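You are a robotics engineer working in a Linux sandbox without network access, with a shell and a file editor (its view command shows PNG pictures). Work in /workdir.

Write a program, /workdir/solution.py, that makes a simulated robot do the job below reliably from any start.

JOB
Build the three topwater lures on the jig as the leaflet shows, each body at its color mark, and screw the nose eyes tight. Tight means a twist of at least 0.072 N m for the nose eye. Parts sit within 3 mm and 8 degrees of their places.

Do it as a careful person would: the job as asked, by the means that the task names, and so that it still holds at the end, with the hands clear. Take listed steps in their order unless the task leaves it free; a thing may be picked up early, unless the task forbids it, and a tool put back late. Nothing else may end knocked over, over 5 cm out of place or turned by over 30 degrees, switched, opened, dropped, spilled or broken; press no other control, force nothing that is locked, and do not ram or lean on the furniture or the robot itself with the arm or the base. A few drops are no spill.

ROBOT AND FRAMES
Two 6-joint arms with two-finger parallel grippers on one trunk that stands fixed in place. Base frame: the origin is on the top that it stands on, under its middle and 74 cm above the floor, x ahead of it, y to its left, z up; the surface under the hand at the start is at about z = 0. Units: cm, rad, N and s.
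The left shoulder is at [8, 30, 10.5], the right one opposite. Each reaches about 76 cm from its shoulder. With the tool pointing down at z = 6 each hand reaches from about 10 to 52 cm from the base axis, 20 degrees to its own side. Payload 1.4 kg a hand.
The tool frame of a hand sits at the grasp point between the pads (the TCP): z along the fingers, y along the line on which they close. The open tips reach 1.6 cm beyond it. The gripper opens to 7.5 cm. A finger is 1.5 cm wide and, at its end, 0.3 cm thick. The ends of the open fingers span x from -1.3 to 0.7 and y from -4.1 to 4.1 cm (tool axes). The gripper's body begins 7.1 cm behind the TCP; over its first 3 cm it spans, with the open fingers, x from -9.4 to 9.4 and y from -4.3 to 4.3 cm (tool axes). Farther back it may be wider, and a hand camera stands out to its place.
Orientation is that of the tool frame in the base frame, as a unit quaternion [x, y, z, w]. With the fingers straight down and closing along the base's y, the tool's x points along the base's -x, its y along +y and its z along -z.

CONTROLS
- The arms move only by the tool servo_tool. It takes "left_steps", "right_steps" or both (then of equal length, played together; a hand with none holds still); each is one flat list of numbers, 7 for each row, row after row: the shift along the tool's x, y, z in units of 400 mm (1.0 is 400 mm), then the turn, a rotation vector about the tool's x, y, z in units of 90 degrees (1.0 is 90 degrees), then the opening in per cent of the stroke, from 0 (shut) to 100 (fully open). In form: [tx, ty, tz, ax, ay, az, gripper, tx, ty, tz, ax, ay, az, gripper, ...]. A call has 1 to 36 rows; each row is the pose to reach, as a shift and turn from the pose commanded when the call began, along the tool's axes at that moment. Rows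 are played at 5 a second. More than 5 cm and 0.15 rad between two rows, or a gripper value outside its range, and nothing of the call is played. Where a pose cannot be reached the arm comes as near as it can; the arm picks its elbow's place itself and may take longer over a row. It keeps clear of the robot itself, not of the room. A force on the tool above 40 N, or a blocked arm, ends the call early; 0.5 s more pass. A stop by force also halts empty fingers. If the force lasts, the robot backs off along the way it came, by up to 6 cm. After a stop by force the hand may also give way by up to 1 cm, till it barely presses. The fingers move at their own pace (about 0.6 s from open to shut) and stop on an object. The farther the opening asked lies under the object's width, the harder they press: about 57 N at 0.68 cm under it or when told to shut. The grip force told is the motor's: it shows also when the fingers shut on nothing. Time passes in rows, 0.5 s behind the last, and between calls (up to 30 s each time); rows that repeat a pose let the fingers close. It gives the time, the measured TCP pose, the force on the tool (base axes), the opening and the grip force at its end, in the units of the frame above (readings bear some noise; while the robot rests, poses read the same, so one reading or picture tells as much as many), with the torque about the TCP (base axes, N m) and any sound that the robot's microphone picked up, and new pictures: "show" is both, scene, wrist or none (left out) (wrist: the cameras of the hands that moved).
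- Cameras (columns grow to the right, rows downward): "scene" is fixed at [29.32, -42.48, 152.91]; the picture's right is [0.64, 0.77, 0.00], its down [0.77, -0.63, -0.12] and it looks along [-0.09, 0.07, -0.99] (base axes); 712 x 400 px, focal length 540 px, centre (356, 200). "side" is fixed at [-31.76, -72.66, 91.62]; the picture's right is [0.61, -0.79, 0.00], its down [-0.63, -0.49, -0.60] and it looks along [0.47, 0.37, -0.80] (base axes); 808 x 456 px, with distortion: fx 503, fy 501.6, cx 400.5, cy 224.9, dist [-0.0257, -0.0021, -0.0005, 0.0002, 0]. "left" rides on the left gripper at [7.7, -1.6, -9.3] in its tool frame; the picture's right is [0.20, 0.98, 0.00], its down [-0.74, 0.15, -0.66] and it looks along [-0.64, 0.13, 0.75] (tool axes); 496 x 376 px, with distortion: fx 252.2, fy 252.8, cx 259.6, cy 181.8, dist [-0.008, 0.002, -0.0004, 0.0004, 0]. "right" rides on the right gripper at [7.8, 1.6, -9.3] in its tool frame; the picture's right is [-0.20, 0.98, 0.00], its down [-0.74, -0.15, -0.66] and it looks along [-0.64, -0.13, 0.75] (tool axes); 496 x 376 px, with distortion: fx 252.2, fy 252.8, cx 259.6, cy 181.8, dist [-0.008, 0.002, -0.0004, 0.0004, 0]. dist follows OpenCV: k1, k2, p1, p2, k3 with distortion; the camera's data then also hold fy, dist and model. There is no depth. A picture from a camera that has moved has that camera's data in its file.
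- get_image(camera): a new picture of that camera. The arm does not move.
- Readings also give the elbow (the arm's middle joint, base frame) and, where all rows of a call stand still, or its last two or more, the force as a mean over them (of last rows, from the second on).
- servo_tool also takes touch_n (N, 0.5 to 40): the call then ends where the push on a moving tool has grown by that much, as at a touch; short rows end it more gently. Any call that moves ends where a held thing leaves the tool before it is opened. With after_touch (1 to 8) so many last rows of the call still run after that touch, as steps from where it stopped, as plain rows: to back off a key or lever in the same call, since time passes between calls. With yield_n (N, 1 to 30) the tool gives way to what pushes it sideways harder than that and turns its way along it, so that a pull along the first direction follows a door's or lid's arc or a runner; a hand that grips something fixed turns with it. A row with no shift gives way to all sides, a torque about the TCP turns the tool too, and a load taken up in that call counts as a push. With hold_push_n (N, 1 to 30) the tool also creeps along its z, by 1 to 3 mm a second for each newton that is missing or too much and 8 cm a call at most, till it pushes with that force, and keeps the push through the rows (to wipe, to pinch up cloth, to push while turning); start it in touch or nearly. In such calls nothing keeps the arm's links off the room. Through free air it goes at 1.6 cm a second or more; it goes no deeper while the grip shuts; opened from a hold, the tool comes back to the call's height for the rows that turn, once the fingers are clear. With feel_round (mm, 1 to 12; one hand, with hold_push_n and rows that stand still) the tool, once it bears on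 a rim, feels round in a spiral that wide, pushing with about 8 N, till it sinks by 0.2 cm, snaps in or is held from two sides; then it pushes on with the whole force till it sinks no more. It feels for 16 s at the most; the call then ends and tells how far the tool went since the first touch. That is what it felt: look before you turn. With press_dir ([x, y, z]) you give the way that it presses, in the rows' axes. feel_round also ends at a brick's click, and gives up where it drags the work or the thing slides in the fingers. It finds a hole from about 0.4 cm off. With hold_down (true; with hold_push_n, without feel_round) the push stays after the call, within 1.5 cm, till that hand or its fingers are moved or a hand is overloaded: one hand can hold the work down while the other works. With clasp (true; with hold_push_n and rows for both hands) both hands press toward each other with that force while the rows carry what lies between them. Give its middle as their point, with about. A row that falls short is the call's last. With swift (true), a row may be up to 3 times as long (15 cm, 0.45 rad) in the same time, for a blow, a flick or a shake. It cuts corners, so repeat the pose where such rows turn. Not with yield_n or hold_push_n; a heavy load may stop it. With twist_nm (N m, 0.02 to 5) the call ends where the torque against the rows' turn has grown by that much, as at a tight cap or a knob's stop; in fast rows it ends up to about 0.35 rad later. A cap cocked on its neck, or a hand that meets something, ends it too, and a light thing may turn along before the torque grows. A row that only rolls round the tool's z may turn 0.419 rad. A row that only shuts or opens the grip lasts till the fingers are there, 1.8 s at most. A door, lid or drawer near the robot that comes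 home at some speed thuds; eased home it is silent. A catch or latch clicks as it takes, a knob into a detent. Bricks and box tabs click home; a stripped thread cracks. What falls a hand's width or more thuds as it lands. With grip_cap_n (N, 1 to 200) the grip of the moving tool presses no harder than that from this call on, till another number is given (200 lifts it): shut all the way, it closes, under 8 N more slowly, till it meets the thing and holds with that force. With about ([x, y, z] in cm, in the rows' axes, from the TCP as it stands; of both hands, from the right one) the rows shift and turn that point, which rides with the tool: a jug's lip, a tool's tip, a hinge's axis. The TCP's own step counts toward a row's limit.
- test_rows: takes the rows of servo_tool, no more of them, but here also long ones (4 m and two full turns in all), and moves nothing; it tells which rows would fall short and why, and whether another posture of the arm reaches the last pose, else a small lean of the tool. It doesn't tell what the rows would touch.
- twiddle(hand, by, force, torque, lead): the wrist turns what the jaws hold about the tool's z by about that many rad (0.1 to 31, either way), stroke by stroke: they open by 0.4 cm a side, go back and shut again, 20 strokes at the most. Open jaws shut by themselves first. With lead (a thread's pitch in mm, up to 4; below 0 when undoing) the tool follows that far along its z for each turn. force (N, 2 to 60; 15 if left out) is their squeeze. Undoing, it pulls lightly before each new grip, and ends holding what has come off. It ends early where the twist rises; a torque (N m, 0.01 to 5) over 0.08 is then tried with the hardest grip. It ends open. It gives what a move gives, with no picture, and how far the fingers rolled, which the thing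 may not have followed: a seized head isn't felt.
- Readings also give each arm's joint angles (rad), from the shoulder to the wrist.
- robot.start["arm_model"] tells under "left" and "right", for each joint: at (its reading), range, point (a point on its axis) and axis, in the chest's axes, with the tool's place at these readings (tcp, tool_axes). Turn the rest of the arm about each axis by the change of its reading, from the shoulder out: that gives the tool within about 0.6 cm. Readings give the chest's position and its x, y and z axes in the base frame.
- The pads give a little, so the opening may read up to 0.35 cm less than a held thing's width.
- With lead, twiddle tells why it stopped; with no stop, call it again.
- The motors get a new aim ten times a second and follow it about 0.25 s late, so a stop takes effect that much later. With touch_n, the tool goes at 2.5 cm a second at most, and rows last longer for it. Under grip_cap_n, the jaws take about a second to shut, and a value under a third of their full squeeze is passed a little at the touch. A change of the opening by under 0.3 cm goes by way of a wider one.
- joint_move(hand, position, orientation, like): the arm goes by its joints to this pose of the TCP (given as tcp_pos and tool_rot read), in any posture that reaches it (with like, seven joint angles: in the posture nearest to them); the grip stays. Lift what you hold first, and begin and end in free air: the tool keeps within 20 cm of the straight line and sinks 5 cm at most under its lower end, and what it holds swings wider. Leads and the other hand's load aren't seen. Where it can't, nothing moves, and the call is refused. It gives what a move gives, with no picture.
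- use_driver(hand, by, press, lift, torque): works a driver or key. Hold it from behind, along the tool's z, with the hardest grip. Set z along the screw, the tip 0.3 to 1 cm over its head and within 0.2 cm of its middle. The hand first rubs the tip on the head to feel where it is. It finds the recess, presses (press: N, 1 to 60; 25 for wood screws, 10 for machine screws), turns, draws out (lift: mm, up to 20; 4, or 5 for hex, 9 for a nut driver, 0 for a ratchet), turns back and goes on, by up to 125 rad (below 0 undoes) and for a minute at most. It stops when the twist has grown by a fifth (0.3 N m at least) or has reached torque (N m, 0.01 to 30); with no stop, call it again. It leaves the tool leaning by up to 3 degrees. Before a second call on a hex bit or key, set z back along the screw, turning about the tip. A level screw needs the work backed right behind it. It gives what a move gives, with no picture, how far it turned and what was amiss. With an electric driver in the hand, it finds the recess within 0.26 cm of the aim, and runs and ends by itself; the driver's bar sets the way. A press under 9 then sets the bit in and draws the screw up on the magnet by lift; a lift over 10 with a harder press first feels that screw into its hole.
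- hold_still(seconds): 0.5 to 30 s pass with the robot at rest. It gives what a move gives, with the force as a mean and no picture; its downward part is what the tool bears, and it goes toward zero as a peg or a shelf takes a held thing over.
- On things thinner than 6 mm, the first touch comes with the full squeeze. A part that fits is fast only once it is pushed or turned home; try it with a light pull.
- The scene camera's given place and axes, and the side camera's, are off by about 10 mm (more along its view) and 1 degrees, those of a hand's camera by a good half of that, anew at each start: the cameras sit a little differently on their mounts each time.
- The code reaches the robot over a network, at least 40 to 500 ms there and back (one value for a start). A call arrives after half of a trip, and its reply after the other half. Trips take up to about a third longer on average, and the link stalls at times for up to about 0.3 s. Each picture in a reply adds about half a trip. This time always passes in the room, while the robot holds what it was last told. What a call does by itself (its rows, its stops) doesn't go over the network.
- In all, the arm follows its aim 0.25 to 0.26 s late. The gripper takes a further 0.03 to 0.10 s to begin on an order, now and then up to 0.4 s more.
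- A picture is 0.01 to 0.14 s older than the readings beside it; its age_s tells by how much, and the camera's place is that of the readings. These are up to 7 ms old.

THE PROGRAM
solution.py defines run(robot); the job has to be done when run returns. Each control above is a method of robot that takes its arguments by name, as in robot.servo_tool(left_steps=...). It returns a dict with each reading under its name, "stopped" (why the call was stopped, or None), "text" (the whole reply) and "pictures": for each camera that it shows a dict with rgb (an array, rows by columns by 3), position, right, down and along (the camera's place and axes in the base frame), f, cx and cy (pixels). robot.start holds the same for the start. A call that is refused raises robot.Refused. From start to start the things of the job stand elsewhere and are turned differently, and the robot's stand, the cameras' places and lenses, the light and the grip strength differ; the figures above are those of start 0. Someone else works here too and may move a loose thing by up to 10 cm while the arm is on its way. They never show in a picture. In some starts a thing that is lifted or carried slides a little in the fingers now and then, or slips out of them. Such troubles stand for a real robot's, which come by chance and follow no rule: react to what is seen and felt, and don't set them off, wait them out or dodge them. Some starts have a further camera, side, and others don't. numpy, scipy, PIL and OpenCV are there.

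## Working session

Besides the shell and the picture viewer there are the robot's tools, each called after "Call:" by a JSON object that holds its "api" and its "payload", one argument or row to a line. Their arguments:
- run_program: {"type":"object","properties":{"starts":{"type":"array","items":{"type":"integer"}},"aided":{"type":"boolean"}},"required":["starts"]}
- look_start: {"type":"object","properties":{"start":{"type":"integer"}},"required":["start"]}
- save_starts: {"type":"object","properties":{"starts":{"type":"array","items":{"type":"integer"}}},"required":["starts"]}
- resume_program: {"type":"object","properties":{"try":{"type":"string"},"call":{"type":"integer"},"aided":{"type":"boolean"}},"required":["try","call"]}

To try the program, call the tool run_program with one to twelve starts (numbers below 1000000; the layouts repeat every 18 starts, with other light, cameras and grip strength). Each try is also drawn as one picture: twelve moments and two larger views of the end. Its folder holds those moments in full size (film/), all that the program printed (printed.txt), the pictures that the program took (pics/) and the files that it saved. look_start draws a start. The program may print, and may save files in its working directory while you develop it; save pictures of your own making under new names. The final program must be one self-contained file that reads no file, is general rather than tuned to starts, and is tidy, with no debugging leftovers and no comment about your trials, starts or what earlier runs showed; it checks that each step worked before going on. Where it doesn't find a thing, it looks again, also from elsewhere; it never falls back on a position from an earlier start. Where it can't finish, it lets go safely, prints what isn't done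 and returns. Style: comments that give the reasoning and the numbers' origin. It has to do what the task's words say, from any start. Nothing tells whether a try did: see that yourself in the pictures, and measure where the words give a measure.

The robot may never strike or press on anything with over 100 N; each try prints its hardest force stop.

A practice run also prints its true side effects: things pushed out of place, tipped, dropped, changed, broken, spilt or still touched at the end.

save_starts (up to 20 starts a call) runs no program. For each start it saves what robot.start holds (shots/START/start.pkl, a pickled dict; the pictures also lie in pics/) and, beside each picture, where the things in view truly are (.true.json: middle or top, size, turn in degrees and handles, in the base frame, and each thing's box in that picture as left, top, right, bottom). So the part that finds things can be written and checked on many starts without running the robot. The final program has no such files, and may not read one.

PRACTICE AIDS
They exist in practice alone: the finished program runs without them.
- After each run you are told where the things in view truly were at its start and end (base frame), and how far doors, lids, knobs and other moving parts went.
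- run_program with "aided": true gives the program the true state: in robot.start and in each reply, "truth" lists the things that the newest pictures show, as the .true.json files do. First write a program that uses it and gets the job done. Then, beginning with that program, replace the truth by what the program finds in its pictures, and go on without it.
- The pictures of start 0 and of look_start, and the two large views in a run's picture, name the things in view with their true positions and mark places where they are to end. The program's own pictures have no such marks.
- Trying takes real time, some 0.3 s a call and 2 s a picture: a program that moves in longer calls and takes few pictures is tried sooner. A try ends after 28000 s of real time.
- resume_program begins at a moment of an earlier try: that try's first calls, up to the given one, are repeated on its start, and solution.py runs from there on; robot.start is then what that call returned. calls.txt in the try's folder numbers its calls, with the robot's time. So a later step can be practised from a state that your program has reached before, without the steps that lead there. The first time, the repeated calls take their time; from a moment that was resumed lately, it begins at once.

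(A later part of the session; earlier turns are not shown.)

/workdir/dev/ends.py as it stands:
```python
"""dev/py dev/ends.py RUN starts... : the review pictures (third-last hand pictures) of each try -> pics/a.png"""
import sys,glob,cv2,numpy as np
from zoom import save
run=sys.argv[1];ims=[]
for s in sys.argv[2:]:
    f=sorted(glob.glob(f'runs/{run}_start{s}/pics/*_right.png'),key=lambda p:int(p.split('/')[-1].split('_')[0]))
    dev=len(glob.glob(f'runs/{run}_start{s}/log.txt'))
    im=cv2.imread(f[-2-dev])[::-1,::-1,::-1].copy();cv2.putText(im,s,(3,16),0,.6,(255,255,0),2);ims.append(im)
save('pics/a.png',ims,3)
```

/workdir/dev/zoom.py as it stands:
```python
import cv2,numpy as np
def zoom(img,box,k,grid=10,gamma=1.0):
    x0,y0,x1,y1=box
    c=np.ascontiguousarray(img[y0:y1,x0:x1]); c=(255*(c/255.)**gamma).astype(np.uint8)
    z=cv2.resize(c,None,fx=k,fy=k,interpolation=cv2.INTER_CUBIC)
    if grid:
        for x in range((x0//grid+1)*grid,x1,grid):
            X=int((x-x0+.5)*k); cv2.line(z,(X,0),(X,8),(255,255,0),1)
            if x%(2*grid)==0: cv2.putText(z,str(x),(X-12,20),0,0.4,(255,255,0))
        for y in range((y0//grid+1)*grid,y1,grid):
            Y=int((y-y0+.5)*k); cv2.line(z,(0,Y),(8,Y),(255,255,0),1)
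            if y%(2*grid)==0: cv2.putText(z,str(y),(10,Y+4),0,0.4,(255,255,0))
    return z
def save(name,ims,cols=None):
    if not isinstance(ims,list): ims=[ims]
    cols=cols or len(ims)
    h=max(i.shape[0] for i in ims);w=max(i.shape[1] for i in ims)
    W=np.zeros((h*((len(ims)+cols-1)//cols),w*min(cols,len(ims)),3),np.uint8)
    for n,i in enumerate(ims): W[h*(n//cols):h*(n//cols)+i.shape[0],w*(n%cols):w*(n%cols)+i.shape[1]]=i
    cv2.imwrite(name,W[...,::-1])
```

View /workdir/pics/a.png

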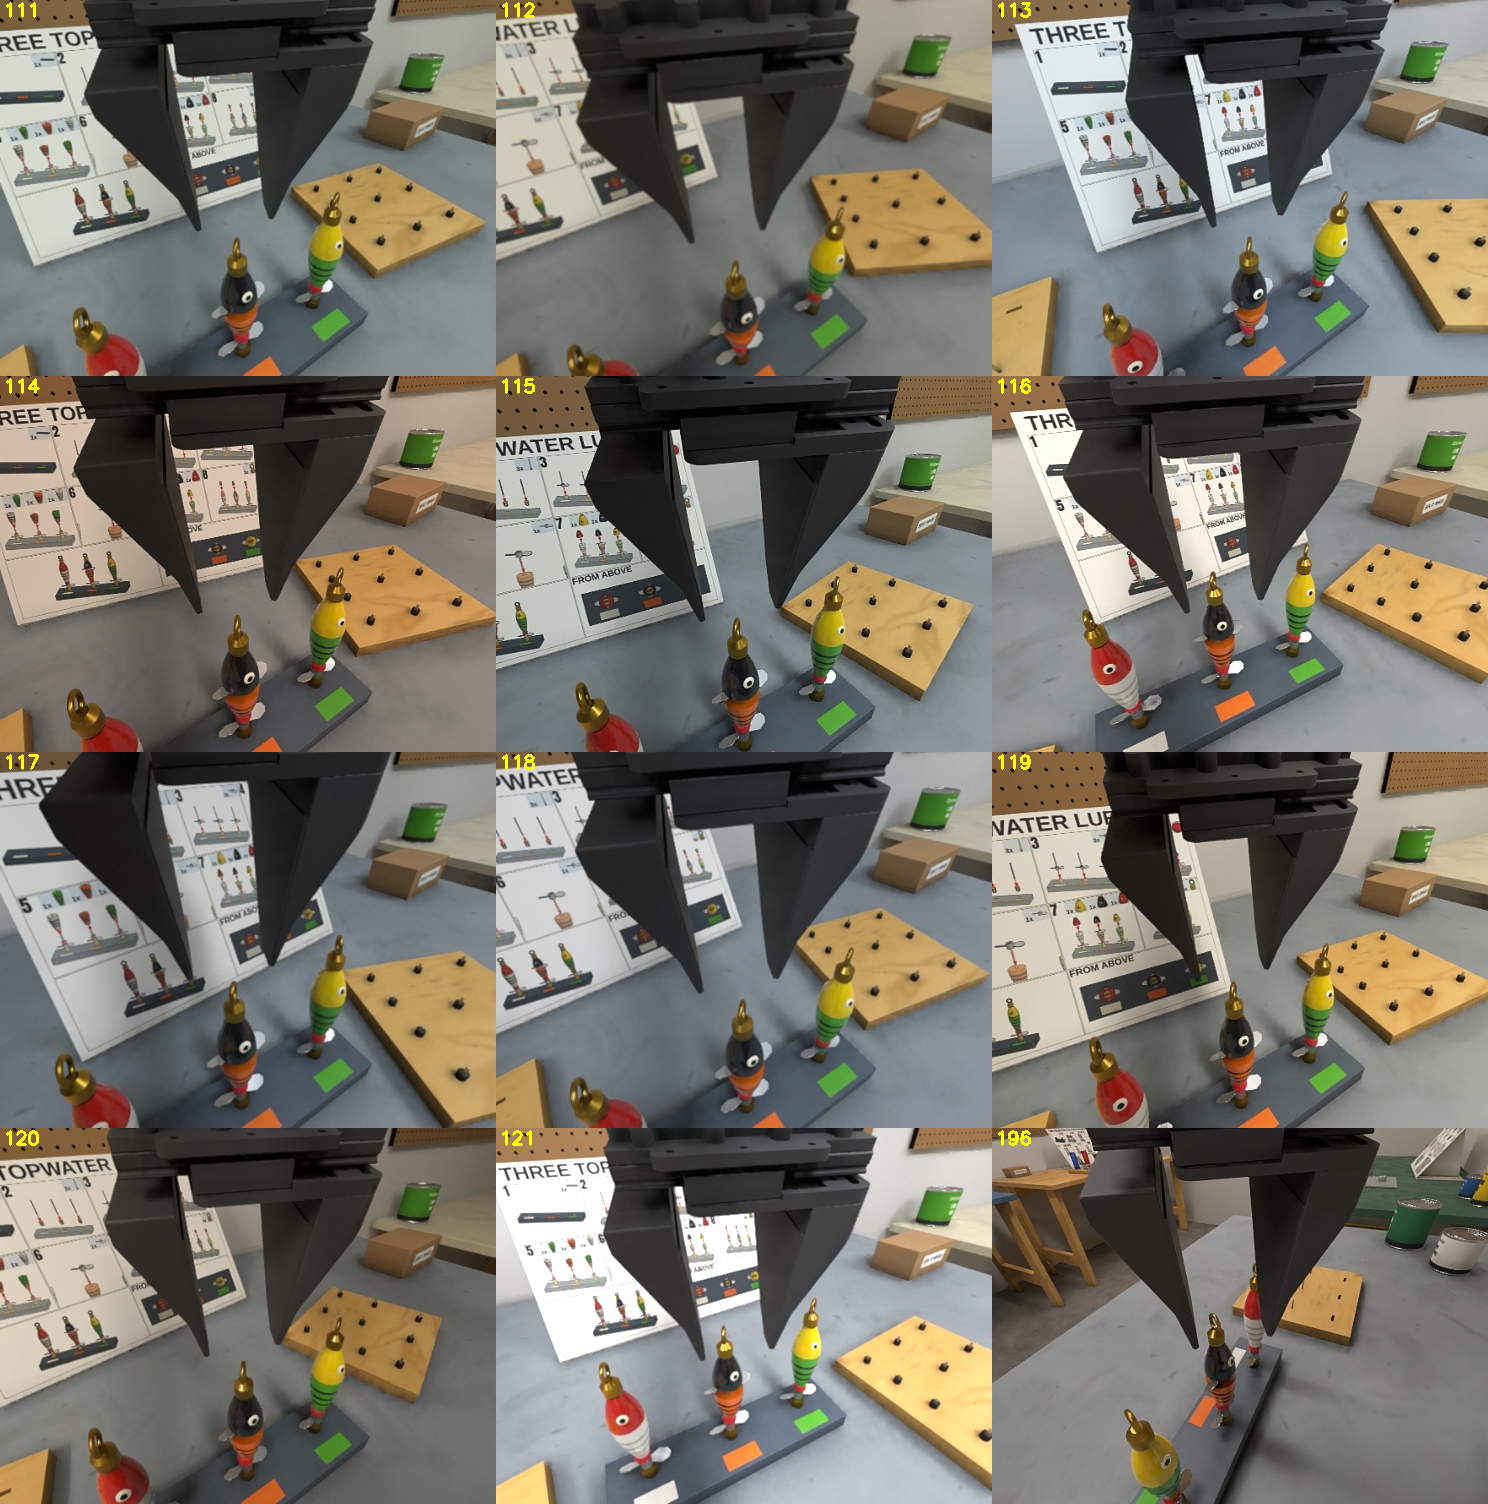

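```bash
cd /workdir; cmp solution.py dev/final_034.py && echo same
```

```text
same
```

Call:
{"api": "run_program", "payload": {
  "starts": [9014,9015,9016,9017,9018,9019,9020,9021,9023,9026,9031,9034],
  "aided": false
}}

```text
start 9014: the program ran to its end; ended at 1246 s after 539 calls; force stops 0; side effects: none; picture: runs/035_start9014/film.png
truly, at the start (base frame, cm): lure jig middle [21.0, -35.0, 1.1], turned -90.0 degrees; lure shaft middle [26.6, -3.6, 7.2], turned -92.0 degrees; propeller middle [33.7, -63.1, 3.2], turned -107.0 degrees; red bead middle [28.9, -54.7, 3.3], turned -107.0 degrees; white lure body middle [19.9, -9.8, 4.3], turned -92.0 degrees; red lure head middle [13.1, -16.0, 3.4], turned -92.0 degrees; lure shaft middle [26.4, -10.1, 7.2], turned -92.0 degrees; propeller middle [31.7, -69.6, 3.2], turned -107.0 degrees; red bead middle [27.0, -60.9, 3.3], turned -107.0 degrees; orange lure body middle [19.6, -16.3, 3.8], turned -92.0 degrees; propeller middle [39.7, -64.9, 3.2], turned -107.0 degrees; black lure head middle [13.6, -3.1, 3.4], turned -92.0 degrees; lure shaft middle [26.1, -16.6, 7.2], turned -92.0 degrees; propeller middle [37.7, -71.5, 3.2], turned -107.0 degrees; red bead middle [25.2, -67.1, 3.3], turned -107.0 degrees; green lure body middle [20.1, -3.3, 4.3], turned -92.0 degrees
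truly, at the end (base frame, cm): lure jig middle [21.0, -35.0, 1.1], turned -90.0 degrees; lure shaft middle [21.6, -26.5, 7.5], turned -88.0 degrees; propeller middle [21.6, -26.5, 4.1], turned 90.0 degrees; red bead middle [21.6, -43.5, 5.1], turned -80.0 degrees; white lure body middle [21.5, -26.4, 8.1], turned -143.0 degrees; red lure head middle [21.5, -26.4, 12.0], turned -89.0 degrees; lure shaft middle [21.6, -35.0, 7.5], turned -90.0 degrees; propeller middle [21.6, -35.0, 10.0], turned -86.0 degrees; red bead middle [21.5, -34.9, 5.1], turned -69.0 degrees; orange lure body middle [21.6, -34.9, 7.6], turned -137.0 degrees; propeller middle [21.6, -35.0, 4.1], turned -88.0 degrees; black lure head middle [21.5, -35.0, 12.0], turned -86.0 degrees; lure shaft middle [21.6, -43.5, 7.5], turned -89.0 degrees; propeller middle [21.6, -43.5, 4.1], turned -94.0 degrees; red bead middle [21.5, -26.5, 5.1], turned -36.0 degrees; green lure body middle [21.6, -43.5, 8.1], turned 169.0 degrees
The nose eye at the green mark is tight: 0.12 N m after 4.0 turns.
The nose eye at the orange mark is tight: 0.17 N m after 4.1 turns.
The nose eye at the white mark is tight: 0.13 N m after 4.1 turns.
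The three lures are built.

start 9015: the program ran to its end; ended at 1076 s after 552 calls; force stops 0; side effects: none; picture: runs/035_start9015/film.png
truly, at the start (base frame, cm): lure jig middle [21.0, -35.0, 1.1], turned -90.0 degrees; lure shaft middle [39.8, -4.1, 7.2], turned -96.0 degrees; propeller middle [21.9, -65.6, 3.2], turned -59.0 degrees; red bead middle [12.5, -63.5, 3.3], turned -59.0 degrees; white lure body middle [32.6, -9.9, 4.3], turned -96.0 degrees; red lure head middle [25.5, -15.8, 3.4], turned -96.0 degrees; lure shaft middle [39.1, -10.6, 7.2], turned -96.0 degrees; propeller middle [25.5, -71.4, 3.2], turned -59.0 degrees; red bead middle [15.9, -69.0, 3.3], turned -59.0 degrees; orange lure body middle [32.0, -16.4, 3.8], turned -96.0 degrees; propeller middle [27.3, -62.3, 3.2], turned -59.0 degrees; black lure head middle [26.8, -2.8, 3.4], turned -96.0 degrees; lure shaft middle [38.5, -17.1, 7.2], turned -96.0 degrees; propeller middle [30.8, -68.1, 3.2], turned -59.0 degrees; red bead middle [19.2, -74.6, 3.3], turned -59.0 degrees; green lure body middle [33.3, -3.5, 4.3], turned -96.0 degrees
truly, at the end (base frame, cm): lure jig middle [21.0, -35.0, 1.1], turned -90.0 degrees; lure shaft middle [21.6, -26.5, 7.5], turned -90.0 degrees; propeller middle [21.5, -35.0, 10.0], turned -87.0 degrees; red bead middle [21.6, -43.4, 5.1], turned -23.0 degrees; white lure body middle [21.5, -26.5, 8.1], turned -124.0 degrees; red lure head middle [21.5, -26.5, 12.0], turned -86.0 degrees; lure shaft middle [21.6, -35.0, 7.5], turned -90.0 degrees; propeller middle [21.6, -43.4, 4.1], turned -93.0 degrees; red bead middle [21.5, -35.0, 5.1], turned 2.0 degrees; orange lure body middle [21.5, -35.0, 7.6], turned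 -131.0 degrees; propeller middle [21.6, -26.5, 4.1], turned 92.0 degrees; black lure head middle [21.5, -35.0, 12.0], turned -87.0 degrees; lure shaft middle [21.6, -43.5, 7.5], turned -90.0 degrees; propeller middle [21.5, -34.9, 4.1], turned -87.0 degrees; red bead middle [21.6, -26.5, 5.1], turned 24.0 degrees; green lure body middle [21.6, -43.5, 8.1], turned 176.0 degrees
The nose eye at the green mark is tight: 0.17 N m after 4.1 turns.
The nose eye at the orange mark is tight: 0.17 N m after 4.1 turns.
The nose eye at the white mark is tight: 0.14 N m after 4.1 turns.
The three lures are built.

start 9016: the program ran to its end; ended at 1239 s after 597 calls; force stops 0; side effects: none; picture: runs/035_start9016/film.png
truly, at the start (base frame, cm): lure jig middle [31.1, -32.5, 1.1], turned 135.0 degrees; lure shaft middle [50.1, -63.7, 7.2], turned 134.0 degrees; propeller middle [15.6, -7.6, 3.2], turned 135.0 degrees; red bead middle [25.3, -7.4, 3.3], turned 135.0 degrees; white lure body middle [50.3, -54.5, 4.3], turned 134.0 degrees; red lure head middle [50.5, -45.3, 3.4], turned 134.0 degrees; lure shaft middle [45.6, -59.0, 7.2], turned 134.0 degrees; propeller middle [10.8, -2.8, 3.2], turned 135.0 degrees; red bead middle [20.7, -2.8, 3.3], turned 135.0 degrees; orange lure body middle [45.8, -49.8, 3.8], turned 134.0 degrees; propeller middle [11.1, -12.1, 3.2], turned 135.0 degrees; black lure head middle [59.5, -54.7, 3.4], turned 134.0 degrees; lure shaft middle [41.1, -54.3, 7.2], turned 134.0 degrees; propeller middle [6.3, -7.3, 3.2], turned 135.0 degrees; red bead middle [16.1, 1.8, 3.3], turned 135.0 degrees; green lure body middle [54.8, -59.2, 4.3], turned 134.0 degrees
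truly, at the end (base frame, cm): lure jig middle [31.1, -32.5, 1.1], turned 135.0 degrees; lure shaft middle [36.7, -39.0, 7.5], turned 135.0 degrees; propeller middle [36.7, -39.0, 4.1], turned -44.0 degrees; red bead middle [24.6, -27.0, 5.1], turned 96.0 degrees; white lure body middle [36.7, -39.0, 8.1], turned 144.0 degrees; red lure head middle [36.7, -38.9, 12.0], turned 137.0 degrees; lure shaft middle [30.7, -33.0, 7.5], turned 134.0 degrees; propeller middle [30.7, -33.0, 4.1], turned -48.0 degrees; red bead middle [30.6, -33.0, 5.1], turned 60.0 degrees; orange lure body middle [30.7, -33.1, 7.6], turned 151.0 degrees; propeller middle [24.7, -26.9, 4.1], turned -42.0 degrees; black lure head middle [30.7, -33.1, 12.0], turned 132.0 degrees; lure shaft middle [24.7, -27.0, 7.5], turned 135.0 degrees; propeller middle [30.7, -33.1, 10.0], turned -48.0 degrees; red bead middle [36.8, -39.0, 5.1], turned 49.0 degrees; green lure body middle [24.7, -26.9, 8.1], turned 149.0 degrees
The nose eye at the green mark is tight: 0.14 N m after 4.3 turns.
The nose eye at the orange mark is tight: 0.15 N m after 4.1 turns.
The nose eye at the white mark is tight: 0.12 N m after 4.0 turns.
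The three lures are built.

start 9017: the program ran to its end; ended at 1076 s after 514 calls; force stops 0; side effects: none; picture: runs/035_start9017/film.png
truly, at the start (base frame, cm): lure jig middle [21.0, -35.0, 1.1], turned -90.0 degrees; lure shaft middle [26.0, -2.2, 7.2], turned -98.0 degrees; propeller middle [21.3, -64.7, 3.2], turned -56.0 degrees; red bead middle [11.7, -63.1, 3.3], turned -56.0 degrees; white lure body middle [18.6, -7.7, 4.3], turned -98.0 degrees; red lure head middle [11.3, -13.2, 3.4], turned -98.0 degrees; lure shaft middle [25.1, -8.7, 7.2], turned -98.0 degrees; propeller middle [25.1, -70.4, 3.2], turned -56.0 degrees; red bead middle [15.4, -68.5, 3.3], turned -56.0 degrees; orange lure body middle [17.7, -14.2, 3.8], turned -98.0 degrees; propeller middle [26.5, -61.2, 3.2], turned -56.0 degrees; black lure head middle [13.1, -0.4, 3.4], turned -98.0 degrees; lure shaft middle [24.1, -15.1, 7.2], turned -98.0 degrees; propeller middle [30.3, -66.9, 3.2], turned -56.0 degrees; red bead middle [19.0, -73.9, 3.3], turned -56.0 degrees; green lure body middle [19.6, -1.3, 4.3], turned -98.0 degrees
truly, at the end (base frame, cm): lure jig middle [21.0, -35.0, 1.1], turned -90.0 degrees; lure shaft middle [21.6, -26.5, 7.5], turned -92.0 degrees; propeller middle [21.6, -35.0, 10.0], turned -88.0 degrees; red bead middle [21.6, -43.5, 5.1], turned -17.0 degrees; white lure body middle [21.5, -26.5, 8.1], turned -151.0 degrees; red lure head middle [21.5, -26.5, 12.0], turned -91.0 degrees; lure shaft middle [21.6, -35.0, 7.5], turned -90.0 degrees; propeller middle [21.6, -43.5, 4.1], turned -88.0 degrees; red bead middle [21.6, -34.9, 5.1], turned 1.0 degrees; orange lure body middle [21.6, -35.0, 7.6], turned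 160.0 degrees; propeller middle [21.6, -26.5, 4.1], turned 104.0 degrees; black lure head middle [21.6, -35.0, 12.0], turned -88.0 degrees; propeller middle [21.5, -35.0, 4.1], turned -89.0 degrees; red bead middle [21.5, -26.5, 5.1], turned 29.0 degrees; green lure body middle [21.6, -43.5, 8.1], turned 160.0 degrees; yellow lure head middle [21.6, -43.5, 12.0], turned 92.0 degrees
The nose eye at the green mark is tight: 0.15 N m after 4.1 turns.
The nose eye at the orange mark is tight: 0.14 N m after 4.1 turns.
The nose eye at the white mark is tight: 0.18 N m after 4.1 turns.
The three lures are built.

start 9018: the program ran to its end; ended at 1118 s after 545 calls; force stops 0; side effects: none; picture: runs/035_start9018/film.png
truly, at the start (base frame, cm): lure jig middle [21.0, -35.0, 1.1], turned -90.0 degrees; lure shaft middle [29.9, -2.9, 7.2], turned -109.0 degrees; propeller middle [19.5, -66.6, 3.2], turned -95.0 degrees; red bead middle [13.1, -59.4, 3.3], turned -95.0 degrees; white lure body middle [21.6, -6.9, 4.3], turned -109.0 degrees; red lure head middle [13.4, -11.0, 3.4], turned -109.0 degrees; lure shaft middle [27.8, -9.1, 7.2], turned -109.0 degrees; propeller middle [18.9, -73.4, 3.2], turned -95.0 degrees; red bead middle [12.5, -65.8, 3.3], turned -95.0 degrees; orange lure body middle [19.5, -13.1, 3.8], turned -109.0 degrees; propeller middle [25.8, -67.2, 3.2], turned -95.0 degrees; black lure head middle [17.6, 1.3, 3.4], turned -109.0 degrees; lure shaft middle [25.6, -15.2, 7.2], turned -109.0 degrees; propeller middle [25.2, -74.0, 3.2], turned -95.0 degrees; red bead middle [12.0, -72.3, 3.3], turned -95.0 degrees; green lure body middle [23.7, -0.8, 4.3], turned -109.0 degrees
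truly, at the end (base frame, cm): lure jig middle [21.0, -35.0, 1.1], turned -90.0 degrees; lure shaft middle [21.6, -26.5, 7.5], turned -89.0 degrees; propeller middle [21.6, -26.5, 4.1], turned 95.0 degrees; red bead middle [21.6, -43.4, 5.1], turned -69.0 degrees; white lure body middle [21.5, -26.5, 8.1], turned -145.0 degrees; red lure head middle [21.5, -26.5, 12.0], turned -82.0 degrees; lure shaft middle [21.6, -35.0, 7.5], turned -90.0 degrees; propeller middle [21.6, -34.9, 4.1], turned -92.0 degrees; red bead middle [21.5, -34.9, 5.1], turned -41.0 degrees; orange lure body middle [21.5, -35.0, 7.6], turned 179.0 degrees; propeller middle [21.5, -35.0, 10.0], turned -90.0 degrees; black lure head middle [21.5, -35.0, 12.0], turned -90.0 degrees; lure shaft middle [21.6, -43.5, 7.5], turned 89.0 degrees; propeller middle [21.6, -43.5, 4.1], turned -93.0 degrees; red bead middle [21.5, -26.5, 5.1], turned 3.0 degrees; green lure body middle [21.7, -43.5, 8.1], turned 150.0 degrees
The nose eye at the green mark is tight: 0.20 N m after 4.1 turns.
The nose eye at the orange mark is tight: 0.15 N m after 4.1 turns.
The nose eye at the white mark is tight: 0.14 N m after 4.0 turns.
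The three lures are built.

start 9019: the program ran to its end; ended at 1299 s after 553 calls; force stops 0; side effects: none; picture: runs/035_start9019/film.png
truly, at the start (base frame, cm): lure jig middle [21.0, -35.0, 1.1], turned -90.0 degrees; lure shaft middle [25.6, -0.5, 7.2], turned -96.0 degrees; propeller middle [30.8, -63.5, 3.2], turned -71.0 degrees; red bead middle [22.1, -59.4, 3.3], turned -71.0 degrees; white lure body middle [18.5, -6.3, 4.3], turned -96.0 degrees; red lure head middle [11.4, -12.2, 3.4], turned -96.0 degrees; lure shaft middle [25.0, -6.9, 7.2], turned -96.0 degrees; propeller middle [33.0, -69.9, 3.2], turned -71.0 degrees; red bead middle [24.1, -65.5, 3.3], turned -71.0 degrees; orange lure body middle [17.9, -12.8, 3.8], turned -96.0 degrees; propeller middle [36.8, -61.5, 3.2], turned -71.0 degrees; black lure head middle [12.7, 0.8, 3.4], turned -96.0 degrees; lure shaft middle [24.3, -13.4, 7.2], turned -96.0 degrees; propeller middle [39.0, -67.9, 3.2], turned -71.0 degrees; red bead middle [26.2, -71.7, 3.3], turned -71.0 degrees; green lure body middle [19.1, 0.2, 4.3], turned -96.0 degrees
truly, at the end (base frame, cm): lure jig middle [21.0, -35.0, 1.1], turned -90.0 degrees; lure shaft middle [21.6, -26.5, 7.5], turned -90.0 degrees; propeller middle [21.5, -26.5, 4.1], turned 91.0 degrees; red bead middle [21.6, -43.4, 5.1], turned -51.0 degrees; white lure body middle [21.5, -26.5, 8.1], turned -147.0 degrees; red lure head middle [21.6, -26.4, 12.0], turned -86.0 degrees; lure shaft middle [21.6, -35.0, 7.5], turned -90.0 degrees; propeller middle [21.6, -35.0, 4.1], turned -93.0 degrees; red bead middle [21.6, -34.9, 5.1], turned -40.0 degrees; orange lure body middle [21.5, -35.0, 7.6], turned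 177.0 degrees; propeller middle [21.5, -35.0, 10.0], turned -91.0 degrees; black lure head middle [21.5, -35.0, 12.0], turned -91.0 degrees; lure shaft middle [21.6, -43.5, 7.5], turned -91.0 degrees; propeller middle [21.6, -43.4, 4.1], turned -87.0 degrees; red bead middle [21.5, -26.5, 5.1], turned 1.0 degrees; green lure body middle [21.6, -43.5, 8.1], turned 161.0 degrees
The nose eye at the green mark is tight: 0.17 N m after 4.1 turns.
The nose eye at the orange mark is tight: 0.15 N m after 4.1 turns.
The nose eye at the white mark is tight: 0.14 N m after 4.1 turns.
The three lures are built.

start 9020: the program ran to its end; ended at 1177 s after 569 calls; force stops 0; side effects: none; picture: runs/035_start9020/film.png
truly, at the start (base frame, cm): lure jig middle [21.0, -35.0, 1.1], turned -90.0 degrees; lure shaft middle [32.2, -0.9, 7.2], turned -94.0 degrees; propeller middle [18.0, -63.7, 3.2], turned -95.0 degrees; white lure body middle [25.2, -6.9, 4.3], turned -94.0 degrees; red lure head middle [18.3, -12.9, 3.4], turned -94.0 degrees; lure shaft middle [31.7, -7.4, 7.2], turned -94.0 degrees; propeller middle [17.4, -70.4, 3.2], turned -95.0 degrees; orange lure body middle [24.8, -13.4, 3.8], turned -94.0 degrees; propeller middle [24.3, -64.2, 3.2], turned -95.0 degrees; black lure head middle [19.2, 0.1, 3.4], turned -94.0 degrees; lure shaft middle [31.3, -13.9, 7.2], turned -94.0 degrees; propeller middle [23.7, -71.0, 3.2], turned -95.0 degrees; green lure body middle [25.7, -0.4, 4.3], turned -94.0 degrees; yellow lure head middle [18.8, -6.4, 3.4], turned -94.0 degrees; nose eye middle [16.3, -56.5, 4.0], turned -95.0 degrees; nose eye middle [20.6, -56.9, 4.0], turned -95.0 degrees
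truly, at the end (base frame, cm): lure jig middle [21.0, -35.0, 1.1], turned -90.0 degrees; lure shaft middle [21.6, -26.5, 7.5], turned -90.0 degrees; propeller middle [21.5, -26.6, 4.1], turned 91.0 degrees; white lure body middle [21.5, -26.5, 8.1], turned -130.0 degrees; red lure head middle [21.5, -26.5, 12.0], turned -87.0 degrees; lure shaft middle [21.6, -35.0, 7.5], turned -91.0 degrees; propeller middle [21.6, -35.0, 4.1], turned -88.0 degrees; orange lure body middle [21.5, -35.0, 7.6], turned -179.0 degrees; propeller middle [21.5, -35.0, 10.0], turned -87.0 degrees; black lure head middle [21.5, -35.0, 12.0], turned -88.0 degrees; lure shaft middle [21.6, -43.5, 7.5], turned -91.0 degrees; propeller middle [21.5, -43.5, 4.1], turned -92.0 degrees; green lure body middle [21.6, -43.5, 8.1], turned 159.0 degrees; yellow lure head middle [21.6, -43.5, 12.0], turned 89.0 degrees; nose eye middle [21.6, -43.5, 14.9], turned -61.0 degrees; nose eye middle [21.6, -35.0, 14.9], turned -37.0 degrees
The nose eye at the green mark is tight: 0.12 N m after 4.1 turns.
The nose eye at the orange mark is tight: 0.14 N m after 4.1 turns.
The nose eye at the white mark is tight: 0.14 N m after 4.1 turns.
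The three lures are built.

start 9021: the program ran to its end; ended at 1117 s after 562 calls; force stops 0; side effects: none; picture: runs/035_start9021/film.png
truly, at the start (base frame, cm): lure jig middle [21.0, -35.0, 1.1], turned -90.0 degrees; lure shaft middle [26.8, -1.6, 7.2], turned -78.0 degrees; propeller middle [29.1, -64.8, 3.2], turned -99.0 degrees; red bead middle [23.2, -57.1, 3.3], turned -99.0 degrees; white lure body middle [21.8, -9.3, 4.3], turned -78.0 degrees; red lure head middle [16.8, -17.0, 3.4], turned -78.0 degrees; lure shaft middle [28.2, -7.9, 7.2], turned -78.0 degrees; propeller middle [28.1, -71.5, 3.2], turned -99.0 degrees; red bead middle [22.2, -63.5, 3.3], turned -99.0 degrees; orange lure body middle [23.1, -15.6, 3.8], turned -78.0 degrees; propeller middle [35.4, -65.7, 3.2], turned -99.0 degrees; black lure head middle [14.1, -4.2, 3.4], turned -78.0 degrees; lure shaft middle [29.5, -14.3, 7.2], turned -78.0 degrees; propeller middle [34.3, -72.4, 3.2], turned -99.0 degrees; red bead middle [21.3, -69.9, 3.3], turned -99.0 degrees; green lure body middle [20.5, -2.9, 4.3], turned -78.0 degrees
truly, at the end (base frame, cm): lure jig middle [21.0, -35.0, 1.1], turned -90.0 degrees; lure shaft middle [21.6, -26.5, 7.5], turned -91.0 degrees; propeller middle [21.6, -26.5, 4.1], turned 89.0 degrees; red bead middle [21.6, -43.5, 5.1], turned -89.0 degrees; white lure body middle [21.5, -26.6, 8.1], turned -122.0 degrees; red lure head middle [21.5, -26.6, 12.0], turned -91.0 degrees; propeller middle [21.6, -35.0, 4.1], turned -87.0 degrees; red bead middle [21.5, -35.0, 5.1], turned -46.0 degrees; orange lure body middle [21.6, -35.0, 7.6], turned -131.0 degrees; propeller middle [21.6, -35.0, 10.0], turned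 -86.0 degrees; black lure head middle [21.6, -35.1, 12.0], turned -86.0 degrees; lure shaft middle [21.6, -43.5, 7.5], turned -91.0 degrees; propeller middle [21.6, -43.5, 4.1], turned -96.0 degrees; red bead middle [21.6, -26.5, 5.1], turned -15.0 degrees; green lure body middle [21.5, -43.6, 8.1], turned 174.0 degrees; yellow lure head middle [21.5, -43.6, 12.0], turned 84.0 degrees
The nose eye at the green mark is tight: 0.16 N m after 4.1 turns.
The nose eye at the orange mark is tight: 0.15 N m after 4.1 turns.
The nose eye at the white mark is tight: 0.12 N m after 4.1 turns.
The three lures are built.

start 9023: the program ran to its end; ended at 1179 s after 542 calls; force stops 0; side effects: none; picture: runs/035_start9023/film.png
truly, at the start (base frame, cm): lure jig middle [21.0, -35.0, 1.1], turned -90.0 degrees; lure shaft middle [38.7, -1.5, 7.2], turned -95.0 degrees; propeller middle [16.2, -66.3, 3.2], turned -121.0 degrees; red bead middle [13.6, -57.0, 3.3], turned -121.0 degrees; white lure body middle [31.6, -7.4, 4.3], turned -95.0 degrees; red lure head middle [24.6, -13.3, 3.4], turned -95.0 degrees; lure shaft middle [38.1, -8.0, 7.2], turned -95.0 degrees; propeller middle [12.6, -72.2, 3.2], turned -121.0 degrees; red bead middle [10.3, -62.5, 3.3], turned -121.0 degrees; orange lure body middle [31.0, -13.9, 3.8], turned -95.0 degrees; propeller middle [21.5, -69.6, 3.2], turned -121.0 degrees; black lure head middle [25.7, -0.3, 3.4], turned -95.0 degrees; lure shaft middle [37.5, -14.5, 7.2], turned -95.0 degrees; propeller middle [18.0, -75.4, 3.2], turned -121.0 degrees; red bead middle [6.9, -68.1, 3.3], turned -121.0 degrees; green lure body middle [32.2, -0.9, 4.3], turned -95.0 degrees
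truly, at the end (base frame, cm): lure jig middle [21.0, -35.0, 1.1], turned -90.0 degrees; lure shaft middle [21.6, -26.5, 7.5], turned -92.0 degrees; propeller middle [21.6, -26.5, 4.1], turned 86.0 degrees; red bead middle [21.6, -43.5, 5.1], turned -83.0 degrees; white lure body middle [21.6, -26.5, 8.1], turned -136.0 degrees; red lure head middle [21.6, -26.5, 12.0], turned -94.0 degrees; lure shaft middle [21.6, -35.0, 7.5], turned -92.0 degrees; propeller middle [21.5, -34.9, 4.1], turned -96.0 degrees; red bead middle [21.6, -35.0, 5.1], turned -64.0 degrees; orange lure body middle [21.6, -34.9, 7.6], turned -136.0 degrees; propeller middle [21.6, -34.9, 10.0], turned -93.0 degrees; black lure head middle [21.6, -34.9, 12.0], turned -93.0 degrees; lure shaft middle [21.6, -43.5, 7.5], turned -92.0 degrees; propeller middle [21.7, -43.5, 4.1], turned -91.0 degrees; red bead middle [21.5, -26.5, 5.1], turned -24.0 degrees; green lure body middle [21.6, -43.6, 8.1], turned 178.0 degrees
The nose eye at the green mark is tight: 0.25 N m after 4.1 turns.
The nose eye at the orange mark is tight: 0.19 N m after 4.1 turns.
The nose eye at the white mark is tight: 0.17 N m after 4.1 turns.
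The three lures are built.

start 9026: the program ran to its end; ended at 1085 s after 548 calls; force stops 0; side effects: none; picture: runs/035_start9026/film.png
truly, at the start (base frame, cm): lure jig middle [26.0, -35.0, 1.1], turned -90.0 degrees; lure shaft middle [28.5, -2.2, 7.2], turned -101.0 degrees; propeller middle [28.2, -66.5, 3.2], turned -72.0 degrees; red bead middle [19.4, -62.4, 3.3], turned -72.0 degrees; white lure body middle [20.8, -7.3, 4.3], turned -101.0 degrees; red lure head middle [13.2, -12.4, 3.4], turned -101.0 degrees; lure shaft middle [27.2, -8.6, 7.2], turned -101.0 degrees; propeller middle [30.3, -73.0, 3.2], turned -72.0 degrees; red bead middle [21.5, -68.5, 3.3], turned -72.0 degrees; orange lure body middle [19.5, -13.7, 3.8], turned -101.0 degrees; propeller middle [34.2, -64.5, 3.2], turned -72.0 degrees; black lure head middle [15.7, 0.3, 3.4], turned -101.0 degrees; lure shaft middle [25.9, -15.0, 7.2], turned -101.0 degrees; propeller middle [36.3, -71.0, 3.2], turned -72.0 degrees; red bead middle [23.5, -74.7, 3.3], turned -72.0 degrees; green lure body middle [22.1, -0.9, 4.3], turned -101.0 degrees
truly, at the end (base frame, cm): lure jig middle [26.0, -35.0, 1.1], turned -90.0 degrees; lure shaft middle [26.6, -26.5, 7.5], turned -90.0 degrees; propeller middle [26.5, -26.5, 4.1], turned 93.0 degrees; red bead middle [26.7, -43.4, 5.1], turned -52.0 degrees; white lure body middle [26.6, -26.5, 8.1], turned -148.0 degrees; red lure head middle [26.6, -26.5, 12.0], turned -88.0 degrees; lure shaft middle [26.6, -35.0, 7.5], turned -90.0 degrees; propeller middle [26.5, -35.0, 4.1], turned -90.0 degrees; red bead middle [26.6, -35.0, 5.1], turned -12.0 degrees; orange lure body middle [26.5, -35.0, 7.6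], turned -171.0 degrees; propeller middle [26.5, -35.0, 10.0], turned -90.0 degrees; black lure head middle [26.5, -35.0, 12.0], turned -90.0 degrees; lure shaft middle [26.6, -43.5, 7.5], turned -90.0 degrees; propeller middle [26.7, -43.5, 4.1], turned -84.0 degrees; red bead middle [26.5, -26.4, 5.1], turned 10.0 degrees; green lure body middle [26.7, -43.5, 8.1], turned 173.0 degrees
The nose eye at the green mark is tight: 0.12 N m after 4.0 turns.
The nose eye at the orange mark is tight: 0.14 N m after 4.1 turns.
The nose eye at the white mark is tight: 0.14 N m after 4.1 turns.
The three lures are built.

start 9031: the program ran to its end; ended at 1273 s after 553 calls; force stops 0; side effects: none; picture: runs/035_start9031/film.png
truly, at the start (base frame, cm): lure jig middle [26.0, -35.0, 1.1], turned -90.0 degrees; lure shaft middle [26.4, -1.1, 7.2], turned -79.0 degrees; propeller middle [22.4, -64.0, 3.2], turned -84.0 degrees; red bead middle [14.7, -58.0, 3.3], turned -84.0 degrees; white lure body middle [21.3, -8.8, 4.3], turned -79.0 degrees; red lure head middle [16.3, -16.4, 3.4], turned -79.0 degrees; lure shaft middle [27.7, -7.5, 7.2], turned -79.0 degrees; propeller middle [23.0, -70.7, 3.2], turned -84.0 degrees; red bead middle [15.4, -64.5, 3.3], turned -84.0 degrees; orange lure body middle [22.6, -15.1, 3.8], turned -79.0 degrees; propeller middle [28.6, -63.4, 3.2], turned -84.0 degrees; black lure head middle [13.7, -3.7, 3.4], turned -79.0 degrees; lure shaft middle [29.0, -13.8, 7.2], turned -79.0 degrees; propeller middle [29.3, -70.1, 3.2], turned -84.0 degrees; red bead middle [16.0, -70.9, 3.3], turned -84.0 degrees; green lure body middle [20.0, -2.4, 4.3], turned -79.0 degrees
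truly, at the end (base frame, cm): lure jig middle [26.0, -35.0, 1.1], turned -90.0 degrees; lure shaft middle [26.6, -26.5, 7.5], turned -90.0 degrees; propeller middle [26.5, -26.5, 4.1], turned 87.0 degrees; red bead middle [26.6, -43.5, 5.1], turned -46.0 degrees; white lure body middle [26.5, -26.6, 8.1], turned -121.0 degrees; red lure head middle [26.5, -26.6, 12.0], turned -89.0 degrees; lure shaft middle [26.6, -35.0, 7.5], turned -91.0 degrees; propeller middle [26.6, -35.0, 4.1], turned -88.0 degrees; red bead middle [26.6, -34.9, 5.1], turned -20.0 degrees; orange lure body middle [26.5, -35.0, 7.6], turned -123.0 degrees; propeller middle [26.5, -35.0, 10.0], turned -87.0 degrees; black lure head middle [26.5, -35.0, 12.0], turned -87.0 degrees; lure shaft middle [26.6, -43.5, 7.5], turned -90.0 degrees; propeller middle [26.6, -43.5, 4.1], turned -96.0 degrees; red bead middle [26.5, -26.5, 5.1], turned -2.0 degrees; green lure body middle [26.6, -43.6, 8.1], turned -173.0 degrees
The nose eye at the green mark is tight: 0.14 N m after 4.1 turns.
The nose eye at the orange mark is tight: 0.23 N m after 4.1 turns.
The nose eye at the white mark is tight: 0.12 N m after 4.0 turns.
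The three lures are built.

start 9034: the program ran to its end; ended at 1347 s after 592 calls; force stops 0; side effects: none; picture: runs/035_start9034/film.png
truly, at the start (base frame, cm): lure jig middle [31.1, -32.5, 1.1], turned 135.0 degrees; lure shaft middle [50.1, -63.7, 7.2], turned 134.0 degrees; propeller middle [15.6, -7.6, 3.2], turned 135.0 degrees; red bead middle [25.3, -7.4, 3.3], turned 135.0 degrees; white lure body middle [50.3, -54.5, 4.3], turned 134.0 degrees; red lure head middle [50.5, -45.3, 3.4], turned 134.0 degrees; lure shaft middle [45.6, -59.0, 7.2], turned 134.0 degrees; propeller middle [10.8, -2.8, 3.2], turned 135.0 degrees; red bead middle [20.7, -2.8, 3.3], turned 135.0 degrees; orange lure body middle [45.8, -49.8, 3.8], turned 134.0 degrees; propeller middle [11.1, -12.1, 3.2], turned 135.0 degrees; black lure head middle [59.5, -54.7, 3.4], turned 134.0 degrees; lure shaft middle [41.1, -54.3, 7.2], turned 134.0 degrees; propeller middle [6.3, -7.3, 3.2], turned 135.0 degrees; red bead middle [16.1, 1.8, 3.3], turned 135.0 degrees; green lure body middle [54.8, -59.2, 4.3], turned 134.0 degrees
truly, at the end (base frame, cm): lure jig middle [31.1, -32.5, 1.1], turned 135.0 degrees; lure shaft middle [36.7, -39.0, 7.5], turned 135.0 degrees; propeller middle [36.7, -38.9, 4.1], turned -45.0 degrees; red bead middle [24.7, -26.9, 5.1], turned 92.0 degrees; white lure body middle [36.7, -39.0, 8.1], turned 142.0 degrees; red lure head middle [36.7, -39.0, 12.0], turned 135.0 degrees; lure shaft middle [30.7, -32.9, 7.5], turned 135.0 degrees; propeller middle [30.7, -32.9, 4.1], turned -45.0 degrees; red bead middle [30.7, -32.9, 5.1], turned 62.0 degrees; orange lure body middle [30.7, -33.0, 7.6], turned 152.0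 degrees; propeller middle [24.6, -26.9, 4.1], turned -43.0 degrees; black lure head middle [30.7, -32.9, 12.0], turned 134.0 degrees; lure shaft middle [24.6, -27.0, 7.5], turned 135.0 degrees; propeller middle [30.7, -32.9, 10.0], turned -46.0 degrees; red bead middle [36.8, -39.0, 5.1], turned 43.0 degrees; green lure body middle [24.6, -26.9, 8.1], turned 145.0 degrees
The nose eye at the green mark is tight: 0.12 N m after 4.3 turns.
The nose eye at the orange mark is tight: 0.19 N m after 4.1 turns.
The nose eye at the white mark is tight: 0.14 N m after 4.1 turns.
The three lures are built.
```

```bash
cd /workdir; cmp solution.py dev/final_034.py && echo same; cmp solution.py runs/035_start9034/solution.py && echo same_as_run; dev/py dev/ends.py 035 9014 9015 9016 9017 9018 9019 9020 9021 9023 9026 9031 9034; grep -n "open(\|truth\|LOG\|DEV\|pickle\|start [0-9]" solution.py; awk 'length>120' solution.py; grep -n "print(" solution.py
```

```text
same
same_as_run
1400:        print(f"The nose eye at the {mark} mark is tight: {np.mean(extra[-2:]):.2f} N m "
1482:        print("The three lures are built.")
1485:        print(f"Stopped: {trouble}. Not done: {left or 'the last check'}.")
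1490:            print(f"The hand could not be taken clear: {trouble}.")
```

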